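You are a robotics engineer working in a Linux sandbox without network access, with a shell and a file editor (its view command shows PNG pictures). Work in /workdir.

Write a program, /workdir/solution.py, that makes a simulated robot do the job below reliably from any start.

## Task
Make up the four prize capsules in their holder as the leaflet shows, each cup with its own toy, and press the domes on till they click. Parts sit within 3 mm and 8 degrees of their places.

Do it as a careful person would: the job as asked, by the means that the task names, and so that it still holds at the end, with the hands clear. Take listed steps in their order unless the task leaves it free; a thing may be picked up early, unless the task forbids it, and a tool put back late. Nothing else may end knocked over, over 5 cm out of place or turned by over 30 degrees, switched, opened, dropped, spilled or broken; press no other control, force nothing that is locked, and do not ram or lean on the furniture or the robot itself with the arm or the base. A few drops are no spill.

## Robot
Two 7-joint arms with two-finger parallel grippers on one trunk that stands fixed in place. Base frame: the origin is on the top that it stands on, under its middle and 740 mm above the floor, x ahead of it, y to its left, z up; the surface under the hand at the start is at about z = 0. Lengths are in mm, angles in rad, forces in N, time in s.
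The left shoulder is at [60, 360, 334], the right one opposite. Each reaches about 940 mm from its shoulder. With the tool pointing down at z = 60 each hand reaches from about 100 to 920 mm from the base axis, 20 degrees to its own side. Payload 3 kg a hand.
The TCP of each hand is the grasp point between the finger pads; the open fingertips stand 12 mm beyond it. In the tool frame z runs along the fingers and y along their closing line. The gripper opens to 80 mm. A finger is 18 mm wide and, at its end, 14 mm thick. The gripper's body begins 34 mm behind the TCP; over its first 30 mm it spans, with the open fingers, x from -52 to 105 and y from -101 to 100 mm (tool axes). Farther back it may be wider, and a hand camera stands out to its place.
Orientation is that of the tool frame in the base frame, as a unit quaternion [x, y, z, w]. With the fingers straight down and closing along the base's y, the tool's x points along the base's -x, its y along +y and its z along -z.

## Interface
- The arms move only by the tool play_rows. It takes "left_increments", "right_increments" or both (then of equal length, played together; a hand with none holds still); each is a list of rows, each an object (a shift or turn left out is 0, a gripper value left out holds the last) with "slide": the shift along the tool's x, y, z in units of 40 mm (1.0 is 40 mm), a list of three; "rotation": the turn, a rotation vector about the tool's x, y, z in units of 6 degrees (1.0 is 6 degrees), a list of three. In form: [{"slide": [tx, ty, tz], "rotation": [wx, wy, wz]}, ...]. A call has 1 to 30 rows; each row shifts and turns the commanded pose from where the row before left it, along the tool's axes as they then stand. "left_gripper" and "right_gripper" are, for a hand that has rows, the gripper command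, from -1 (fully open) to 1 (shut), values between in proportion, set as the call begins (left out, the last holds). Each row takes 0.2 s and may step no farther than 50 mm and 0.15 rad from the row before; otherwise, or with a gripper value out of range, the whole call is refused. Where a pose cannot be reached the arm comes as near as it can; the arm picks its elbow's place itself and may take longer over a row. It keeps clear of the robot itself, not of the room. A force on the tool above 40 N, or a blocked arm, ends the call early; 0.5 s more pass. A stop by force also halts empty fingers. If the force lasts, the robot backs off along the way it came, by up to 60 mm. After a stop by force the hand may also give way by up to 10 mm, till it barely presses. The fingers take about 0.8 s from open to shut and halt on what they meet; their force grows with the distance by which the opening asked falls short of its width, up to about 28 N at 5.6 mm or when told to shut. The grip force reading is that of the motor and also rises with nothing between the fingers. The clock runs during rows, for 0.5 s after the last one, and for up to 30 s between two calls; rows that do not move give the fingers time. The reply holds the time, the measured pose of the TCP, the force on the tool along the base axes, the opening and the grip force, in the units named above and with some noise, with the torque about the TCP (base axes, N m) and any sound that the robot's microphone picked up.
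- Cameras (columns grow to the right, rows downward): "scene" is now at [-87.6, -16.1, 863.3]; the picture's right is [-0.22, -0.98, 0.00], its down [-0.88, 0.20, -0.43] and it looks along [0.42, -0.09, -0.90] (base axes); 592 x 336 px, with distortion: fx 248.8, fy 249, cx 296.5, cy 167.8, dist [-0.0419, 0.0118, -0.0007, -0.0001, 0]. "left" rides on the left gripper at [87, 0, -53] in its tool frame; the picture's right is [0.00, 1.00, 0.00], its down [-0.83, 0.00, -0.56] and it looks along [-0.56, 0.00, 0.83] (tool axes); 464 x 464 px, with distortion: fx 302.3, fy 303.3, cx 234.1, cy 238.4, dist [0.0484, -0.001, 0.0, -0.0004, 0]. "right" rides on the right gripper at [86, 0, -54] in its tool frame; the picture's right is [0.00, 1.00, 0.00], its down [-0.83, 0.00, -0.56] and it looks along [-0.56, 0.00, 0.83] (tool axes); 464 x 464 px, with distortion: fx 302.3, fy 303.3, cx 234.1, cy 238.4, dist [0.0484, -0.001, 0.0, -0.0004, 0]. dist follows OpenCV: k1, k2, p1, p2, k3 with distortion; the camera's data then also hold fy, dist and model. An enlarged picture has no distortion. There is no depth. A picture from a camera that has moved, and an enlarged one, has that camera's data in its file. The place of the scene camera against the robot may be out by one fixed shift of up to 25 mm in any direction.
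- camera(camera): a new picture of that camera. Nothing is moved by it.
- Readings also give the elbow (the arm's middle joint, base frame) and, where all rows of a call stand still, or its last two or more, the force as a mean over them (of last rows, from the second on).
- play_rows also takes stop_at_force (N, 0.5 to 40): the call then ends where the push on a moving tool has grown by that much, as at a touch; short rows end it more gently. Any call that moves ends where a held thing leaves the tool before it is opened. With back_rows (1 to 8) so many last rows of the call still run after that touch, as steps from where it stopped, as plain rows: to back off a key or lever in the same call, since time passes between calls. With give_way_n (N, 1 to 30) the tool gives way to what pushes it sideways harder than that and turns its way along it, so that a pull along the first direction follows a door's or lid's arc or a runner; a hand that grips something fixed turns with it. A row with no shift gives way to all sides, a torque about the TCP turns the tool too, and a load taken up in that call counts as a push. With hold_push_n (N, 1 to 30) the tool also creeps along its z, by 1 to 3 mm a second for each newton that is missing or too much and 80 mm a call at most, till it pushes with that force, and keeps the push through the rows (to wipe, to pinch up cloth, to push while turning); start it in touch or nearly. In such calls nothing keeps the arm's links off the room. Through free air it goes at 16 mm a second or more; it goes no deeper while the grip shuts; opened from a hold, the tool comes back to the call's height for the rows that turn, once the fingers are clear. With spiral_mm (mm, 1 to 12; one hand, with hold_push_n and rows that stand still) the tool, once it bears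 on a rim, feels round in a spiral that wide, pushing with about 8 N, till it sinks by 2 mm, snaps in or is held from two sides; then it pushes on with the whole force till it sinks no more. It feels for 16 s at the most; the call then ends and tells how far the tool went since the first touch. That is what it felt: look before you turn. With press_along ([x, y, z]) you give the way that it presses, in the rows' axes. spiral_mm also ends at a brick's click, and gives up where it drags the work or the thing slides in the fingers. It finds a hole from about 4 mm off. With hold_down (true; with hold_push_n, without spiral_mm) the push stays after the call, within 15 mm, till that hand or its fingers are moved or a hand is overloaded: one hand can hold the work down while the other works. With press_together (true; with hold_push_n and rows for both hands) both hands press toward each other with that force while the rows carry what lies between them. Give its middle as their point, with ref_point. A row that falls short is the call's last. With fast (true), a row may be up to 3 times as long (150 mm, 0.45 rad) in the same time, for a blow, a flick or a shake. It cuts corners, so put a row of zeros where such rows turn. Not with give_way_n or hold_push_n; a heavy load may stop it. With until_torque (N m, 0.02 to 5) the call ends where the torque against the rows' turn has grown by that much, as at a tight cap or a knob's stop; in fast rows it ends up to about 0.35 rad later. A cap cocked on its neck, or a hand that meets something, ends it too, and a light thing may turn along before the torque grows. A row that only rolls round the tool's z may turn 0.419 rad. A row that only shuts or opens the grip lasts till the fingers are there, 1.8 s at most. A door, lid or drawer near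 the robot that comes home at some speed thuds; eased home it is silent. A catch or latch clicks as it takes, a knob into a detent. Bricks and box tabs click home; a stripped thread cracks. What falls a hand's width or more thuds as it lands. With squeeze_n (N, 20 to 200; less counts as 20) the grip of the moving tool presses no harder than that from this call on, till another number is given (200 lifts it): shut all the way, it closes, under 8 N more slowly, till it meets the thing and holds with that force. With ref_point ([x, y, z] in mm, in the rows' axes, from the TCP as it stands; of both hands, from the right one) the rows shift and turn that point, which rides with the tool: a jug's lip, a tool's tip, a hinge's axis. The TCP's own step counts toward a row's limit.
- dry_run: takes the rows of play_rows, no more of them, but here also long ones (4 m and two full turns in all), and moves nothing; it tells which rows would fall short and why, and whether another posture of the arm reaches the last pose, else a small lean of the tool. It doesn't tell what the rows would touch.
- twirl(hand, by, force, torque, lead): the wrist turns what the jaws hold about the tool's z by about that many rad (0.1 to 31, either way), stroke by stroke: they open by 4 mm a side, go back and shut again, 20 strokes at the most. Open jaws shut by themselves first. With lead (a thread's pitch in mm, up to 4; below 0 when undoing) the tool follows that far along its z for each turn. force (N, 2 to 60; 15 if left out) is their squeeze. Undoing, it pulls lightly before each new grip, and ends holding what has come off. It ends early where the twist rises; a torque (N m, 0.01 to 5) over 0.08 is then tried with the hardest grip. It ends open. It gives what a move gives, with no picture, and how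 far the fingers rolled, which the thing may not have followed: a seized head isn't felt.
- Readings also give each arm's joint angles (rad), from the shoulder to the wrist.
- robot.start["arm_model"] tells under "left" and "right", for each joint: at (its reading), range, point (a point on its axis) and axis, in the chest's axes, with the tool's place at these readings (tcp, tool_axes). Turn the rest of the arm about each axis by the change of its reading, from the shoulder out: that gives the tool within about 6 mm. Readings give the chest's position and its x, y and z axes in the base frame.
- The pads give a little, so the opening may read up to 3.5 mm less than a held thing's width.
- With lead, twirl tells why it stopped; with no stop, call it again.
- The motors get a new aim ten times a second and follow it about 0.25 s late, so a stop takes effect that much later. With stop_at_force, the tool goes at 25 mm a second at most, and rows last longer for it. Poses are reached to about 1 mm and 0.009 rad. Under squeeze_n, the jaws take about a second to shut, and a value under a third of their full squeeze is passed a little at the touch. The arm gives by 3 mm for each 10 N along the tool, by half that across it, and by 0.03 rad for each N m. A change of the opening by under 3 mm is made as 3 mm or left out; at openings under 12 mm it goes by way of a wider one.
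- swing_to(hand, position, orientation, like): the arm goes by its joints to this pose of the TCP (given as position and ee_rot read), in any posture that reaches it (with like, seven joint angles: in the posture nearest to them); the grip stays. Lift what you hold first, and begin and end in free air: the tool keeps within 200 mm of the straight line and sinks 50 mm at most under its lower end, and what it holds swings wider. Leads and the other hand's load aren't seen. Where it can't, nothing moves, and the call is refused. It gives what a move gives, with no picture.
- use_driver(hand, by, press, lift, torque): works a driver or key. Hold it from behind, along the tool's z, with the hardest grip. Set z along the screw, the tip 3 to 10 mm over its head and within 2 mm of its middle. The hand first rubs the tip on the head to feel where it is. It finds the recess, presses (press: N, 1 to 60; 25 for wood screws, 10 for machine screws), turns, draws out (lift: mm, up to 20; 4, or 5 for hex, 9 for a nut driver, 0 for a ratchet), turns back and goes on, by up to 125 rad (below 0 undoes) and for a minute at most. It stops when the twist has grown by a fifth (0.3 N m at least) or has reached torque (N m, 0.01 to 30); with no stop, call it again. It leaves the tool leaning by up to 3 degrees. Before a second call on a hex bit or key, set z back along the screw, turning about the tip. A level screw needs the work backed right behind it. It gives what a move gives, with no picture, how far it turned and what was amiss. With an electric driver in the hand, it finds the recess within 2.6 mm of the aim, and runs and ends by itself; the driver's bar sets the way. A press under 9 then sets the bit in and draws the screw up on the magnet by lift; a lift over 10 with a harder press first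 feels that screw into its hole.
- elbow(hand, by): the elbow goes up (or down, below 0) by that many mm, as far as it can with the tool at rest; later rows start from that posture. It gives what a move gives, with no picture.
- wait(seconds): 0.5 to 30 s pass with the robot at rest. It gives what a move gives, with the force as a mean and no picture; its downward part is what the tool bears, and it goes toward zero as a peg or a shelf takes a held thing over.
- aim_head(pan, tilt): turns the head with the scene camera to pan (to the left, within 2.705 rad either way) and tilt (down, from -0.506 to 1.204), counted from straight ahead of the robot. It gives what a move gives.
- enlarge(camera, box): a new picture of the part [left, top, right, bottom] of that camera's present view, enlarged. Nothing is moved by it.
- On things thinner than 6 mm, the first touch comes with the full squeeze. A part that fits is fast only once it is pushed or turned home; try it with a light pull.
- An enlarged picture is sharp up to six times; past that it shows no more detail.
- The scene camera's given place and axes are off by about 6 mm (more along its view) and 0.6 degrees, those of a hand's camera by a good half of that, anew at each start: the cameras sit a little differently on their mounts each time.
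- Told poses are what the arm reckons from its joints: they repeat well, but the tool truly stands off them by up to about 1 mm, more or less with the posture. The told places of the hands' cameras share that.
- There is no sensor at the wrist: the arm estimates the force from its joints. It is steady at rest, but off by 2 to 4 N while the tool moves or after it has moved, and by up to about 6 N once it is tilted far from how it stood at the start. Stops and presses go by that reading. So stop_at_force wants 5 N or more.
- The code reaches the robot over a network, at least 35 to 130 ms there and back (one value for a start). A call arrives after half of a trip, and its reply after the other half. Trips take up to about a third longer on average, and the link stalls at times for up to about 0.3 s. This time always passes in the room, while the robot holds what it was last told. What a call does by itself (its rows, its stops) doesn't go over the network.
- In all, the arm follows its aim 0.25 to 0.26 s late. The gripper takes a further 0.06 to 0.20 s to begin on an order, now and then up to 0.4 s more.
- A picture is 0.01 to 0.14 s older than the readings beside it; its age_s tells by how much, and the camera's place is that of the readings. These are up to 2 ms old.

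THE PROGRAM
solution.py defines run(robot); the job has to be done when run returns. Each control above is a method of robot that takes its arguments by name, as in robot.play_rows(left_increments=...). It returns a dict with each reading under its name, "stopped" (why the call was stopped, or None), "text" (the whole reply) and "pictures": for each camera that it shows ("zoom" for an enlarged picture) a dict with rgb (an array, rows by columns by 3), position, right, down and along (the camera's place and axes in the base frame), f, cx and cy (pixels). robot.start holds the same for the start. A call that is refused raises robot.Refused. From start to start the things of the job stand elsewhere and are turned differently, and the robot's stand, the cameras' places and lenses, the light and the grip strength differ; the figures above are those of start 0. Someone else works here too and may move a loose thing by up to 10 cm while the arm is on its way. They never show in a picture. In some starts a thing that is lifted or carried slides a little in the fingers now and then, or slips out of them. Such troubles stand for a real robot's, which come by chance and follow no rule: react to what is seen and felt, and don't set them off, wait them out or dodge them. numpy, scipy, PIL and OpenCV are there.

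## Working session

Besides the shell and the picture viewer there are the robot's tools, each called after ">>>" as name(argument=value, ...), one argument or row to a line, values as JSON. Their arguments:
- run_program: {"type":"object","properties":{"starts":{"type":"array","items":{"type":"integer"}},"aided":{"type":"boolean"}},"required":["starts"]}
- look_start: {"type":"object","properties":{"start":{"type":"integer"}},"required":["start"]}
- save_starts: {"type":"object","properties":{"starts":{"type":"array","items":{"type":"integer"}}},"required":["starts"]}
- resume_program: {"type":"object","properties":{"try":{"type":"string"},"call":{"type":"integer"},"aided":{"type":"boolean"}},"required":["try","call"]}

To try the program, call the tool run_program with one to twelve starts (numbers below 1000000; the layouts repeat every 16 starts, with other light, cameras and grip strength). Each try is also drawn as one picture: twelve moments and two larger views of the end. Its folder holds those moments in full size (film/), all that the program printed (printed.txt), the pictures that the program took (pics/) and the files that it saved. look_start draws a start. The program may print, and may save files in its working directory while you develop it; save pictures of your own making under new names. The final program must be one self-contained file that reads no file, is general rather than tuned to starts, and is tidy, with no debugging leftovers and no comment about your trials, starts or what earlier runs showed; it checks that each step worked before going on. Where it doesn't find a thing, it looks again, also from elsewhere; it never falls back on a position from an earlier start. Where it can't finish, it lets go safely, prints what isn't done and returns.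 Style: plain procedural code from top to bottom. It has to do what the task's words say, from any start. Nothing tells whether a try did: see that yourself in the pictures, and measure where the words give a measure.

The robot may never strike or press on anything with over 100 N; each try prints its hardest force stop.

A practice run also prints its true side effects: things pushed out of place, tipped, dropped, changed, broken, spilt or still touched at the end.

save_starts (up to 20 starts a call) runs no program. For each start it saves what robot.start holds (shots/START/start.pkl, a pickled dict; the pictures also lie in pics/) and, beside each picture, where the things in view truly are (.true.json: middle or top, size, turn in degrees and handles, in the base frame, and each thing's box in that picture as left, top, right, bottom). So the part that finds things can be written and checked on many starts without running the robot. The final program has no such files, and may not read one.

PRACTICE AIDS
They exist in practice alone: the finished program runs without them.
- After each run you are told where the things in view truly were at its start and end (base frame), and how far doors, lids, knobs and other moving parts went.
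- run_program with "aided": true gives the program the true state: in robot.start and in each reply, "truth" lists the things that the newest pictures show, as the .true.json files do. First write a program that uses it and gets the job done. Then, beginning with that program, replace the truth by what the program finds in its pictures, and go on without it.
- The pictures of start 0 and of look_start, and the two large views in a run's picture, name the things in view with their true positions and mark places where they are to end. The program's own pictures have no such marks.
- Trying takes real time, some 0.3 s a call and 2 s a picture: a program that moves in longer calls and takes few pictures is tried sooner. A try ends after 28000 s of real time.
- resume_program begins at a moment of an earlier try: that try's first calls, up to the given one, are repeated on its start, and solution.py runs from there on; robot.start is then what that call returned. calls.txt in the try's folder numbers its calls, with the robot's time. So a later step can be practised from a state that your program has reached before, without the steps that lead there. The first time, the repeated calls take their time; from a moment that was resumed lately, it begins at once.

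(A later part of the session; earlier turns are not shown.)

```bash
cd /workdir && grep -E "TRIAL" runs/031*/trace.txt | cut -d' ' -f3- | cut -c1-200
```

```text
5 mis [0.9 0.5] cup [0.6 0.3] toy [1. 1.] 38.9 37.9 36.8 35.9 36.8 37.9 38.9 41.8
1 mis [-0.5  0.2] cup [-0.1  0.1] toy [0. 0.] 38.9 37.8 36.9 35.6 36.6 37.6 38.5 41.8
5 mis [ 0.2 -0. ] cup [-0.1 -0.3] toy [0. 0.] 39.5 38.4 37.0 35.7 36.9 37.9 39.4 42.2
1 mis [-0.2  0.9] cup [-0.2  0.6] toy [-1.  1.] 39.9 38.1 36.8 35.9 37.0 38.1 38.9 42.1
5 mis [ 0.4 -0.7] cup [ 0.4 -0.7] toy [ 3. -2.] 39.1 37.8 36.9!3 35.6 36.9 37.8 39.1 42.5
1 mis [0.1 0.3] cup [-0.1  0.1] toy [0. 0.] 39.3 38.3 37.3 36.2 36.7 37.6 39.0 42.3
5 mis [ 0.6 -0. ] cup [ 0.4 -0.1] toy [0. 0.] 39.8 38.3 37.0 36.2 36.8 37.9 39.4 42.2
1 mis [ 0.2 -0.2] cup [0. 0.] toy [0. 0.] 39.4 38.2 37.2 36.2 37.1 38.1 39.1 42.3
5 mis [-0.1  0. ] cup [-0.3 -0.1] toy [0. 0.] 39.2 38.3 37.1 36.1 37.1 38.3 39.0 42.3
1 mis [0.5 0.4] cup [0.4 0. ] toy [0. 0.] 38.6 37.4 36.7 35.6 36.8 37.5 38.7 41.9
5 mis [0.2 0.6] cup [-0.4 -0. ] toy [1. 1.] 39.6 38.6 37.0 35.7 36.8 37.9 39.5 42.3
1 mis [0.6 0.6] cup [0.3 0.2] toy [0. 0.] 39.1 38.1 36.9t1 36.0t1 37.1 37.9 38.8 42.0
5 mis [-0.6  0.4] cup [-0.9  0.4] toy [0. 0.] 39.5 37.8 36.6 35.8 36.7 37.8 38.5 41.5
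1 mis [ 0.3 -0.3] cup [-0.  0.] toy [0. 0.] 39.3 38.2 36.9 35.5 36.5 37.5 38.4 41.8
5 mis [ 0.6 -0.6] cup [-0.3 -0.2] toy [0. 0.] 39.3 38.1 36.8 36.1 36.1 37.5 38.9 41.9
1 mis [ 0.9 -0.1] cup [ 1.1 -0.3] toy [ 1. -1.] 39.1 38.1 36.9 35.6 36.6 37.5 38.4 42.2
5 mis [-0.1  0.5] cup [0.  0.3] toy [-1.  1.] 38.6 37.5 36.4 35.6 36.4 37.5 38.8 41.5
1 mis [0.2 0. ] cup [-0.4 -0.2] toy [0. 0.] 38.7 37.8 36.7 35.6 36.8 37.7 38.6 41.2
5 mis [0.4 0.2] cup [0.1 0.2] toy [ 1. -1.] 39.2 37.9 37.0 35.8 37.2 38.0 38.9 42.2
1 mis [0.3 0.6] cup [-0.1 -0. ] toy [-0.  1.] 39.0 37.8 36.8 35.9 36.9 37.8 38.4 42.0
5 mis [0.9 0. ] cup [ 0.6 -0.3] toy [1. 0.] 39.2 38.2 37.2t1 35.7 36.6 37.6 38.6 41.5
1 mis [-0.6  1.1] cup [-1.   0.4] toy [ 0. -4.] 38.9 37.8 36.8!3 35.6 37.2 37.5 38.7 42.1
5 mis [0.1 0.4] cup [0.3 0.2] toy [0. 0.] 39.1 37.6 36.8 35.7 36.9 37.9 38.8 41.7
1 mis [-0.1  0.6] cup [-0.2  0.2] toy [1. 3.] 39.4 38.3 36.6t1 35.7 36.6t1 37.6!2t1 38.5 41.7
```

```bash
cd /workdir && ls && wc -l src/*.py
```

```text
__pycache__
ba.py
build.sh
dev_calls.py
devlib.py
dv.py
e10.py
e11.py
e12.py
e13.py
e14.py
e15.py
e16.py
e17.py
e18.py
e19.py
e2.py
e3.py
e4.py
e5.py
e6.py
e7.py
e8.py
e9.py
ed.py
fix2_left.npy
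fix2_right.npy
fix_left.npy
fix_right.npy
mk.sh
mont.py
pics
prof.py
prof2.py
prof3.py
runs
shots
sm.py
solution.py
src
start0
t_a.py
t_band.py
t_cal.py
t_col.py
t_eye.py
t_face.py
t_find.py
t_hard.py
t_kin.py
t_kin2.py
t_lean.py
t_map.py
t_mos.py
t_probe.py
t_probe2.py
t_r2.py
t_route.py
tab.py
tmp.png
tmp_tail.py
tr.sh
vis.py
   87 src/10_head.py
  209 src/20_kin.py
  157 src/30_move.py
  123 src/40_see.py
  133 src/50_find.py
  146 src/55_measure.py
  123 src/60_survey.py
  313 src/70_handle.py
   85 src/80_job.py
   66 src/dev_trace.py
 1442 total
```

```bash
cd /workdir && cat src/10_head.py src/20_kin.py src/30_move.py
```

```text
"""Make up four prize capsules in their holder as the leaflet shows.

The head camera finds the parts and reads the leaflet. Each hand's camera is calibrated on the
holder and then measures every part before the grip, in the grip and in its place.
Lengths are in mm and angles in rad, in the base frame unless a name says otherwise.
"""
from itertools import permutations

import cv2
import numpy as np
from scipy import ndimage
from scipy.optimize import least_squares, linear_sum_assignment
from scipy.spatial.transform import Rotation

HANDS = ("left", "right")
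UP = np.array([0.0, 0.0, 1.0])
TURNS = np.radians(np.arange(-180, 180, 15))
LEANS = (0.15, 0.3, 0.42, 0.54)
TIP = 12.0                  # the fingertips stand this far beyond the TCP

TABLE = np.array([112.0, 135.0, 150.0])     # colour of the table's top in white light
SHEET = (420, 297)                          # width and height of the leaflet
SHEET_LEAN = 0.47                           # how far it leans back
PITCH = 80.0                                # from seat to seat
FLOOR = 12.0                                # height of a seat's floor
RIM = 38.0                                  # height of a seated cup's rim
TOLERANCE = (1.3, np.radians(4))            # how far off and askew a part may be left

# Pale round bands: radius, height over the thing's foot, half width, half height, and the sides
# (-1 inner, 1 outer) that show as edges.
BANDS = {"seat": (29.75, 21.3, 1.75, 0.0, (-1, 1)),
         "cup": (21.7, 26.0, 0.5, 0.0, (-1,)),
         "dome": (26.35, 1.5, 0.05, 1.45, (-1, 1))}

CUPS = ("pink cup", "blue cup", "orange cup", "purple cup")
TOYS = ("doll", "cat", "chick", "frog")
HUES = {"pink cup": (338, 15), "blue cup": (220, 16), "orange cup": (21, 13), "purple cup": (268, 22),
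        "doll": (2, 13), "chick": (48, 14), "frog": (118, 38)}      # middle and spread in degrees

# Each kind of part: radius, height, height of its foot in the holder, height of the TCP over its
# foot in the grip, and the fingers' opening there.
SIZES = {"cup": (26, 26, FLOOR, 24.0, 49.0), "dome": (26.5, 32, 34.0, 13.5, 48.5),
         "doll": (13, 31, 16.0, 34.5, 20.0), "cat": (12, 35, 16.0, 35.0, 21.5),
         "chick": (13, 32, 16.0, 35.0, 18.0), "frog": (13, 31, 16.0, 31.3, 23.0)}

# A toy's eyes: half their distance, their height, and how far they lie before its axis.
EYES = {"doll": (3.76, 21.5, 12.2), "cat": (4.69, 25.4, 10.3), "chick": (4.21, 26.7, 8.2), "frog": (5.94, 29.7, 7.8)}

# The opening at which fingers just over the cup's rim centre a toy without squeezing it.
NUDGE_GAPS = {"doll": 22.0, "cat": 23.5, "chick": 20.0, "frog": 22.5}

now = {}                    # the robot, its newest readings and its arm models
world = {}                  # what has been found: holder, leaflet, parts, camera corrections


class Stuck(Exception):
    """A step can't be done."""


def wrap(angle):
    return (angle + np.pi) % (2 * np.pi) - np.pi


def heading(angle):
    return np.array([np.cos(angle), np.sin(angle)])


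def bearing(vector):
    return np.arctan2(vector[1], vector[0])


def at(xy, z):
    return np.array([xy[0], xy[1], z], float)


def apart(a, b):
    """Distance of two points as seen from above."""
    return float(np.hypot(a[0] - b[0], a[1] - b[1]))


def kind_of(name):
    return name.split()[-1]


def other(hand):
    return HANDS[1 - HANDS.index(hand)]


# ---------------------------------------------------------------- the arms' geometry

def pointing_down(yaw, lean=0.0):
    """Tool orientation with the fingers down, or leaning forward, and the hand's camera looking along `yaw`."""
    return Rotation.from_euler("z", yaw) * Rotation.from_euler("y", np.pi - lean)


def read_arm_models(start):
    chest, axes = np.array(start["chest position"]), np.array(start["chest axes"])
    for hand in HANDS:
        model = start["arm_model"][hand]
        now[hand] = {"at": np.array(model["at"]), "range": np.array(model["range"]),
                     "point": chest + np.array(model["point"]) @ axes,
                     "axis": np.array(model["axis"]) @ axes,
                     "tcp": chest + np.array(model["tcp"]) @ axes,
                     "tool": (np.array(model["tool_axes"]) @ axes).T, "load": 0.0}


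def shoulder(hand):
    return now[hand]["point"][1]


def joints(hand):
    return np.array(now[hand + "_joint angles"])


def position(hand):
    return np.array(now[hand + "_position"])


def orientation(hand):
    return Rotation.from_quat(now[hand + "_ee_rot"])


def yaw_of(hand):
    return bearing(-orientation(hand).as_matrix()[:, 0])


def forward(hand, postures):
    """For each posture: its joints' points and axes, the TCP and the tool's axes."""
    arm, postures = now[hand], np.atleast_2d(postures)
    turn, shift = np.tile(np.eye(3), (len(postures), 1, 1)), np.zeros((len(postures), 3))
    points, axes = [], []
    for point, axis, angles in zip(arm["point"], arm["axis"], (postures - arm["at"]).T):
        points.append(turn @ point + shift)
        axes.append(turn @ axis)
        turn = turn @ Rotation.from_rotvec(angles[:, None] * axis).as_matrix()
        shift = points[-1] - turn @ point
    return np.stack(points, 1), np.stack(axes, 1), turn @ arm["tcp"] + shift, turn @ arm["tool"]


def reach_down(hand, seeds, target, slant=(0, 0), upright=300.0, rounds=30):
    """Bend each seed, its forearm roll kept, till the tool points down at `target`.

    `slant` is the level part of the fingers' direction; `upright` weighs it against the TCP's place.
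    """
    postures, free = np.array(seeds, float), [0, 1, 2, 3, 5]
    for _ in range(rounds):
        points, axes, tcp, tool = forward(hand, postures)
        error = np.hstack([target - tcp, upright * (slant - tool[:, :2, 2])])
        slope = np.concatenate([np.cross(axes, tcp[:, None] - points),
                                upright * np.cross(axes, tool[:, None, :, 2])[..., :2]], 2)[:, free]
        normal = slope @ slope.transpose(0, 2, 1) + 100 * np.eye(5)
        step = np.linalg.solve(normal, slope @ error[..., None])[..., 0]
        postures[:, free] += step / np.maximum(1, np.abs(step).max(1) / 0.3)[:, None]
    return postures, (np.linalg.norm(error, axis=1) < 1.5) & (tool[:, 2, 2] < 0)


def rolled_to(hand, postures, yaws):
    """The postures with the last joint set so that the hand has these yaws."""
    postures = np.array(postures, float)
    _, axes, _, tool = forward(hand, postures)
    behind = -(heading(yaws).T[..., None] * tool[:, :2]).sum(1)
    turn = bearing(behind.T) * np.sign((axes[:, 6] * tool[:, :, 2]).sum(1))
    middle = now[hand]["range"][6].mean()
    postures[:, 6] = middle + wrap(postures[:, 6] + turn - middle)
    return postures


def joint_margin(hand, postures):
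    limits = now[hand]["range"]
    return np.minimum(postures - limits[:, 0], limits[:, 1] - postures)


def plain_posture(hand, direction):
    """Elbow up and wrist straight, with the arm turned to `direction`."""
    return np.array([direction * np.sign(now[hand]["axis"][0][2]), 0.2, 0, 2.3, 0, 0.64, 0])


def parked_posture(hand, facing):
    """The hand high at its own side, and the shoulder leaning away from `facing`, narrow side on."""
    aside = 0.45 * np.sign(shoulder(hand)[1])
    sense = np.sign(now[hand]["axis"][0][2])
    turn = wrap(aside - facing)
    return np.array([sense * facing, -0.25, sense * turn, 1.85 + 0.25 * np.cos(turn), 0, 1.29, 0])


# ---------------------------------------------------------------- clearance

MAST = np.vstack([[0, 0, -20, 56], np.linspace([0, 0, 20, 35], [0, 0, 80, 35], 4),
                  np.linspace([-5, 0, 110, 30], [-110, 0, 860, 36], 24)])
PALM = ([[0, y, z, 31] for y in (-74, -37, 0, 37, 74) for z in (-64, -90)]
        + [[-32, 0, -66, 26], [87, 0, -56, 24], [55, 0, -80, 18], [0, 0, -135, 45]])


def hand_balls(tcp, tool, gap, load=0.0):
    """Balls (x, y, z, radius) that cover the hand and a load that hangs so far below the TCP."""
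    fingers = [[x, side * (gap / 2 + out), z, radius] for side in (-1, 1)
               for x, out, z, radius in ((-3, 7, 4, 8), (3, 7, 4, 8), (0, 15, -18, 14))]
    balls = np.array(fingers + PALM + [[0, 0, load - 26, 26]] * bool(load), float)
    middles = tcp[:, None] + balls[:, :3] @ tool.transpose(0, 2, 1)
    return np.concatenate([middles, np.broadcast_to(balls[:, 3:], (len(tcp), len(balls), 1))], 2)


def arm_balls(hand, postures):
    """Balls that cover the arm's stand, with room to spare, its upper arm and its forearm, for each posture."""
    points, axes, tcp, tool = forward(hand, postures)
    top, elbow, wrist = points[:, 1], points[:, 3], points[:, 5]
    foot, bulge = top * [1, 1, 0], -np.sign(shoulder(hand)[1]) * axes[:, 5]
    back = axes[:, 4] * np.sign(((elbow - wrist) * axes[:, 4]).sum(1))[:, None]
    stand = [(foot + 20 * UP, foot + 100 * UP, 103), (foot + 150 * UP, top, 84),
             (top - 80 * axes[:, 1], top + 80 * axes[:, 1], 79)]
    upper = [(top, points[:, 2], 60), (elbow - 58 * axes[:, 3], elbow + 58 * axes[:, 3], 55),
             (wrist + 50 * bulge + 180 * back, elbow, 52)]
    lower = [(wrist, wrist + 80 * bulge, 52), (wrist + 95 * bulge + 50 * back, wrist + 75 * bulge + 150 * back, 25),
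             (tcp - 245 * tool[:, :, 2], tcp - 160 * tool[:, :, 2], 46)]

    def strung(rods):
        return np.stack([np.column_stack([a + share * (b - a), np.full(len(a), radius)])
                         for a, b, radius in rods for share in np.linspace(0, 1, 5)], 1)

    return strung(stand), strung(upper), strung(lower)


def between(balls, others):
    """The least gap between two sets of balls, for each pose."""
    middles = np.linalg.norm(balls[:, :, None, :3] - others[:, None, :, :3], axis=3)
    return (middles - balls[:, :, None, 3] - others[:, None, :, 3]).min((1, 2))


def robot_clearance(hand, postures, idle_posture):
    """How far the arm stays from the mast, its own stand and the other arm."""
    stand, upper, lower = arm_balls(hand, postures)
    palm = hand_balls(*forward(hand, postures)[2:], 80)
    idle = np.concatenate([*arm_balls(other(hand), idle_posture), MAST[None],
                           hand_balls(*forward(other(hand), idle_posture)[2:], 80)], 1)
    return np.minimum(between(np.concatenate([upper, lower, palm], 1), idle),
                      between(np.concatenate([lower, palm], 1), stand))


def leaflet_clearance(balls):
    if "leaflet" not in world:
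        return np.full(len(balls), np.inf)
    foot, across, upward = world["leaflet"]
    offset = balls[..., :3] - foot
    outside = np.maximum.reduce([offset @ np.cross(across, upward), offset[..., 2] - SHEET[1] * upward[2],
                                 np.abs(offset @ across) - SHEET[0] / 2])
    return (outside - balls[..., 3]).min(1)


def post_clearance(balls, posts):
    """How far the balls stay from upright cylinders (x, y, radius, height)."""
    if not len(posts):
        return np.full(len(balls), np.inf)
    posts = np.array(posts, float)
    beside = np.linalg.norm(balls[:, :, None, :2] - posts[:, :2], axis=3) - posts[:, 2]
    above = balls[:, :, None, 2] - posts[:, 3]
    return (np.hypot(np.maximum(beside, 0), np.maximum(above, 0)) - balls[:, :, None, 3]).min((1, 2))


def ways_to(hand, spot, low, high, yaws, gap, posts, lean=0.0):
    """Ways for a hand to come down on `spot` from TCP height `high` to `low`, best first.

    A hand that leans takes only one yaw.
    """
    direction = bearing(spot - shoulder(hand)[:2])
    seeds = [plain_posture(hand, direction) + [-swivel, 0, swivel, 0, roll, 0, 0]
             for roll in (0, -0.6, 0.6, -1.2, 1.2, -1.7, 1.7, -2.1, 2.1, -2.5, 2.5, -2.7, 2.7)
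             for swivel in (0, -0.7, 0.7)]
    slant = np.sin(lean) * heading(yaws[0])
    tops, top_ok = reach_down(hand, seeds, at(spot, high), slant)
    bottoms, bottom_ok = reach_down(hand, tops, at(spot, low), slant)
    margin = np.minimum(joint_margin(hand, tops), joint_margin(hand, bottoms))[:, :6].min(1)
    elbow = np.minimum(forward(hand, tops)[0][:, 3, 2], forward(hand, bottoms)[0][:, 3, 2])
    cost = (np.abs(tops[:, 4]) + 0.3 * np.abs(tops[:, 2]) + 2 * np.abs(tops - bottoms).max(1)
            + 12 * np.maximum(0, 0.2 - margin) + 3 * np.maximum(0, 0.2 - tops[:, 5])
            + 2 * np.maximum(0, 1.1 - tops[:, 3]))
    usable = np.flatnonzero(top_ok & bottom_ok & (margin > 0.03) & (elbow > 350))
    kept = []
    for index in usable[np.argsort(cost[usable])]:
        if len(kept) < 10 and all(np.abs(tops[index] - tops[k]).max() > 0.2 for k in kept):
            kept.append(index)
    facing = bearing(spot - shoulder(other(hand))[:2])
    idle = parked_posture(other(hand), facing)
    ways = []
    for index in kept:
        top, bottom = (rolled_to(hand, np.tile(q[index], (len(yaws), 1)), yaws) for q in (tops, bottoms))
        roll = np.minimum(joint_margin(hand, top), joint_margin(hand, bottom))[:, 6]
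        own = np.minimum(robot_clearance(hand, top, idle), robot_clearance(hand, bottom, idle))
        balls = hand_balls(*forward(hand, bottom)[2:], gap)
        sheet, things = leaflet_clearance(balls), post_clearance(balls, posts)
        total = (cost[index] + 3 * np.maximum(0, 0.6 - roll) + 0.08 * np.maximum(0, 30 - own)
                 + 0.05 * np.maximum(0, 40 - sheet) + 0.25 * np.maximum(0, 10 - things))
        fits = (roll > 0.15) & (np.abs(top[:, 6] - bottom[:, 6]) < 2) & (own > 2) & (sheet > 5) & (things > 0)
        fits &= (balls[:, -len(PALM):, 2] - balls[:, -len(PALM):, 3]).min(1) > FLOOR + 2
        ways += [{"hand": hand, "target": at(spot, high), "yaw": yaws[k], "lean": lean, "posture": top[k],
                  "facing": facing, "cost": total[k], "own": own[k]} for k in np.flatnonzero(fits)]
    return sorted(ways, key=lambda way: way["cost"])

# ---------------------------------------------------------------- moving

def take_aim_from_readings(hand):
    now[hand]["aim"] = (position(hand), orientation(hand))


def call(name, **arguments):
    """Use one of the robot's controls and keep its readings."""
    reply = getattr(now["robot"], name)(**arguments)
    now.update({key: value for key, value in reply.items() if key != "pictures"})
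    now["clicks"] += "snap" in reply["text"] or "click" in reply["text"]
    if reply["stopped"]:
        trace("STOPPED", name, reply["stopped"])
        for hand in HANDS:
            take_aim_from_readings(hand)
    return reply


def rows_between(start, end, pace):
    """Rows along the straight line between two poses, none longer than `pace`."""
    shift, turn = end[0] - start[0], (start[1].inv() * end[1]).as_rotvec()
    count = int(np.ceil(max(np.linalg.norm(shift) / pace, np.linalg.norm(turn) / 0.14, 1e-6)))
    return [{"slide": ((start[1] * Rotation.from_rotvec(turn * k / count)).inv().apply(shift) / count / 40).tolist(),
             "rotation": (turn / count / np.radians(6)).tolist()} for k in range(count)]


def move(hand, *targets, turn=None, pace=25.0, **options):
    """Go through the targets in straight lines. Tells whether the hand got to the last."""
    pose, rows = now[hand]["aim"], []
    for target in targets:
        goal = (np.array(target, float), pose[1] if turn is None else turn)
        rows += rows_between(pose, goal, pace)
        pose = goal
    for first in range(0, len(rows), 29):
        reply = call("play_rows", **{hand + "_increments": rows[first:first + 29] + [{}]}, **options)
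        if reply["stopped"] or "out of reach" in reply["text"]:
            take_aim_from_readings(hand)
            return False
    now[hand]["aim"] = (0.65 * pose[0] + 0.35 * position(hand), pose[1])
    return True


def sink(hand, depth, **options):
    """Go straight down by so much, or up, whatever bears on the hand. Tells whether it wasn't stopped."""
    place, turn = now[hand]["aim"]
    going = move(hand, place - depth * UP, **options)
    if going:
        now[hand]["aim"] = (place - depth * UP, turn)
    return going


def set_fingers(hand, gap, **options):
    call("play_rows", **{hand + "_increments": [{}] * 7, hand + "_gripper": 1 - gap / 40}, **options)
    return now[hand + "_finger_gap"]


def clearances(hand, postures):
    """For each posture: the gaps to the robot, to the leaflet and to what stands on the table."""
    balls = hand_balls(*forward(hand, postures)[2:], 80, now[hand]["load"])
    return np.column_stack([robot_clearance(hand, postures, joints(other(hand))), leaflet_clearance(balls),
                            post_clearance(balls, skyline())])


def swing_margin(hand, start, end, needed):
    """By how much a swing between two postures beats the needed gaps and keeps near its chord."""
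    postures = np.linspace(start, end, 14)
    tcp = forward(hand, postures)[2]
    stray = np.linalg.norm(tcp - np.linspace(tcp[0], tcp[-1], 14), axis=1).max()
    sag = tcp[[0, -1], 2].min() - tcp[:, 2].min()
    return min((clearances(hand, postures) - needed).min(), 160 - stray, 40 - sag)


def swing(hand, posture, target=None, turn=None):
    """One swing by the joints to a posture. Tells whether the robot took it."""
    _, _, tcp, tool = forward(hand, posture)
    target = tcp[0] if target is None else target
    turn = Rotation.from_matrix(tool[0]) if turn is None else turn
    try:
        reply = call("swing_to", hand=hand, position=target.tolist(), orientation=turn.as_quat().tolist(),
                     like=posture.tolist())
    except now["robot"].Refused as refusal:
        trace("refused", refusal)
        return False
    trace("swing", hand, np.round(target), np.round(posture, 2), joints(hand), reply["stopped"])
    if reply["stopped"] or np.linalg.norm(position(hand) - target) > 4:
        take_aim_from_readings(hand)
        return False
    now[hand]["aim"] = (target, turn)
    return True


def halfway_postures(hand, start, end, needed):
    """Clear postures about midway between two others, and how far out of the way each is."""
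    ends, seed = forward(hand, [start, end])[2], (start + end) / 2
    outward = at(heading(bearing(ends.mean(0) - shoulder(hand))), 0)
    offsets = np.array([out * outward + rise * UP for rise in (4, 25, 80, 170) for out in (0, 50, -70, 130, -170)])
    postures = reach_down(hand, np.tile(seed, (len(offsets), 1)), ends.mean(0) + offsets, upright=2.0, rounds=6)[0]
    postures = np.clip(postures, *(now[hand]["range"] + [0.03, -0.03]).T)
    clear = (clearances(hand, postures) - needed).min(1) > 0
    return postures[clear], np.linalg.norm(offsets[clear] * [0.5, 0.5, 1], axis=1)


def route(hand, start, end, needed, splits=3):
    """The postures to swing through, as few and as low as leave the way clear; None if there are none."""
    if swing_margin(hand, start, end, needed) > 0:
        return [end]
    if not splits:
        return None
    middles, detours = halfway_postures(hand, start, end, needed)
    scores = [min(swing_margin(hand, start, middle, needed), swing_margin(hand, middle, end, needed), 0)
              - 0.15 * detour for middle, detour in zip(middles, detours)]
    for index in np.argsort(scores)[::-1][:2]:
        first = route(hand, start, middles[index], needed, splits - 1)
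        second = first and route(hand, middles[index], end, needed, splits - 1)
        if second:
            return first + second
    return None


def open_postures(hand, ends):
    """Plain postures ahead of the shoulder, from which most others can be reached."""
    side, top = np.sign(shoulder(hand)[1]), shoulder(hand)
    directions = [side * np.clip(side * bearing(tcp - top), -0.8, 0.5) for tcp in forward(hand, ends)[2]]
    return [reach_down(hand, [plain_posture(hand, direction)], at(top[:2] + reach * heading(direction), height))[0][0]
            for reach, height in ((370, 170), (440, 380)) for direction in directions + [0.4 * side]]


def travel(hand, posture, target=None, turn=None):
    """Swing along a clear route to a posture. Tells whether the hand got there."""
    ends = np.array([joints(hand), posture])
    needed = np.minimum(clearances(hand, ends).min(0) - [3, 3, 4], [12, 30, 15])
    stops = route(hand, *ends, needed)
    for hub in [] if stops else open_postures(hand, ends):
        first = route(hand, ends[0], hub, needed)
        second = first and route(hand, hub, ends[1], needed)
        if second:
            stops = first + second
            break
    trace("route", stops and len(stops), np.round(needed))
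    return bool(stops) and all(swing(hand, via) for via in stops[:-1]) and swing(hand, posture, target, turn)


def park(hand, facing):
    posture = parked_posture(hand, facing)
    if np.abs(joints(hand) - posture).max() > 0.25 and not travel(hand, posture):
        raise Stuck(f"the {hand} arm can't get out of the way")


def take_way(way):
    """Get the other arm out of the way, and bring the hand to the way's target in its posture."""
    hand = way["hand"]
    idle = joints(other(hand))
    if position(other(hand))[2] < 300 or robot_clearance(hand, way["posture"], idle)[0] < min(60, way["own"]):
        park(other(hand), way["facing"])
    return travel(hand, way["posture"], way["target"], pointing_down(way["yaw"], way["lean"]))
```

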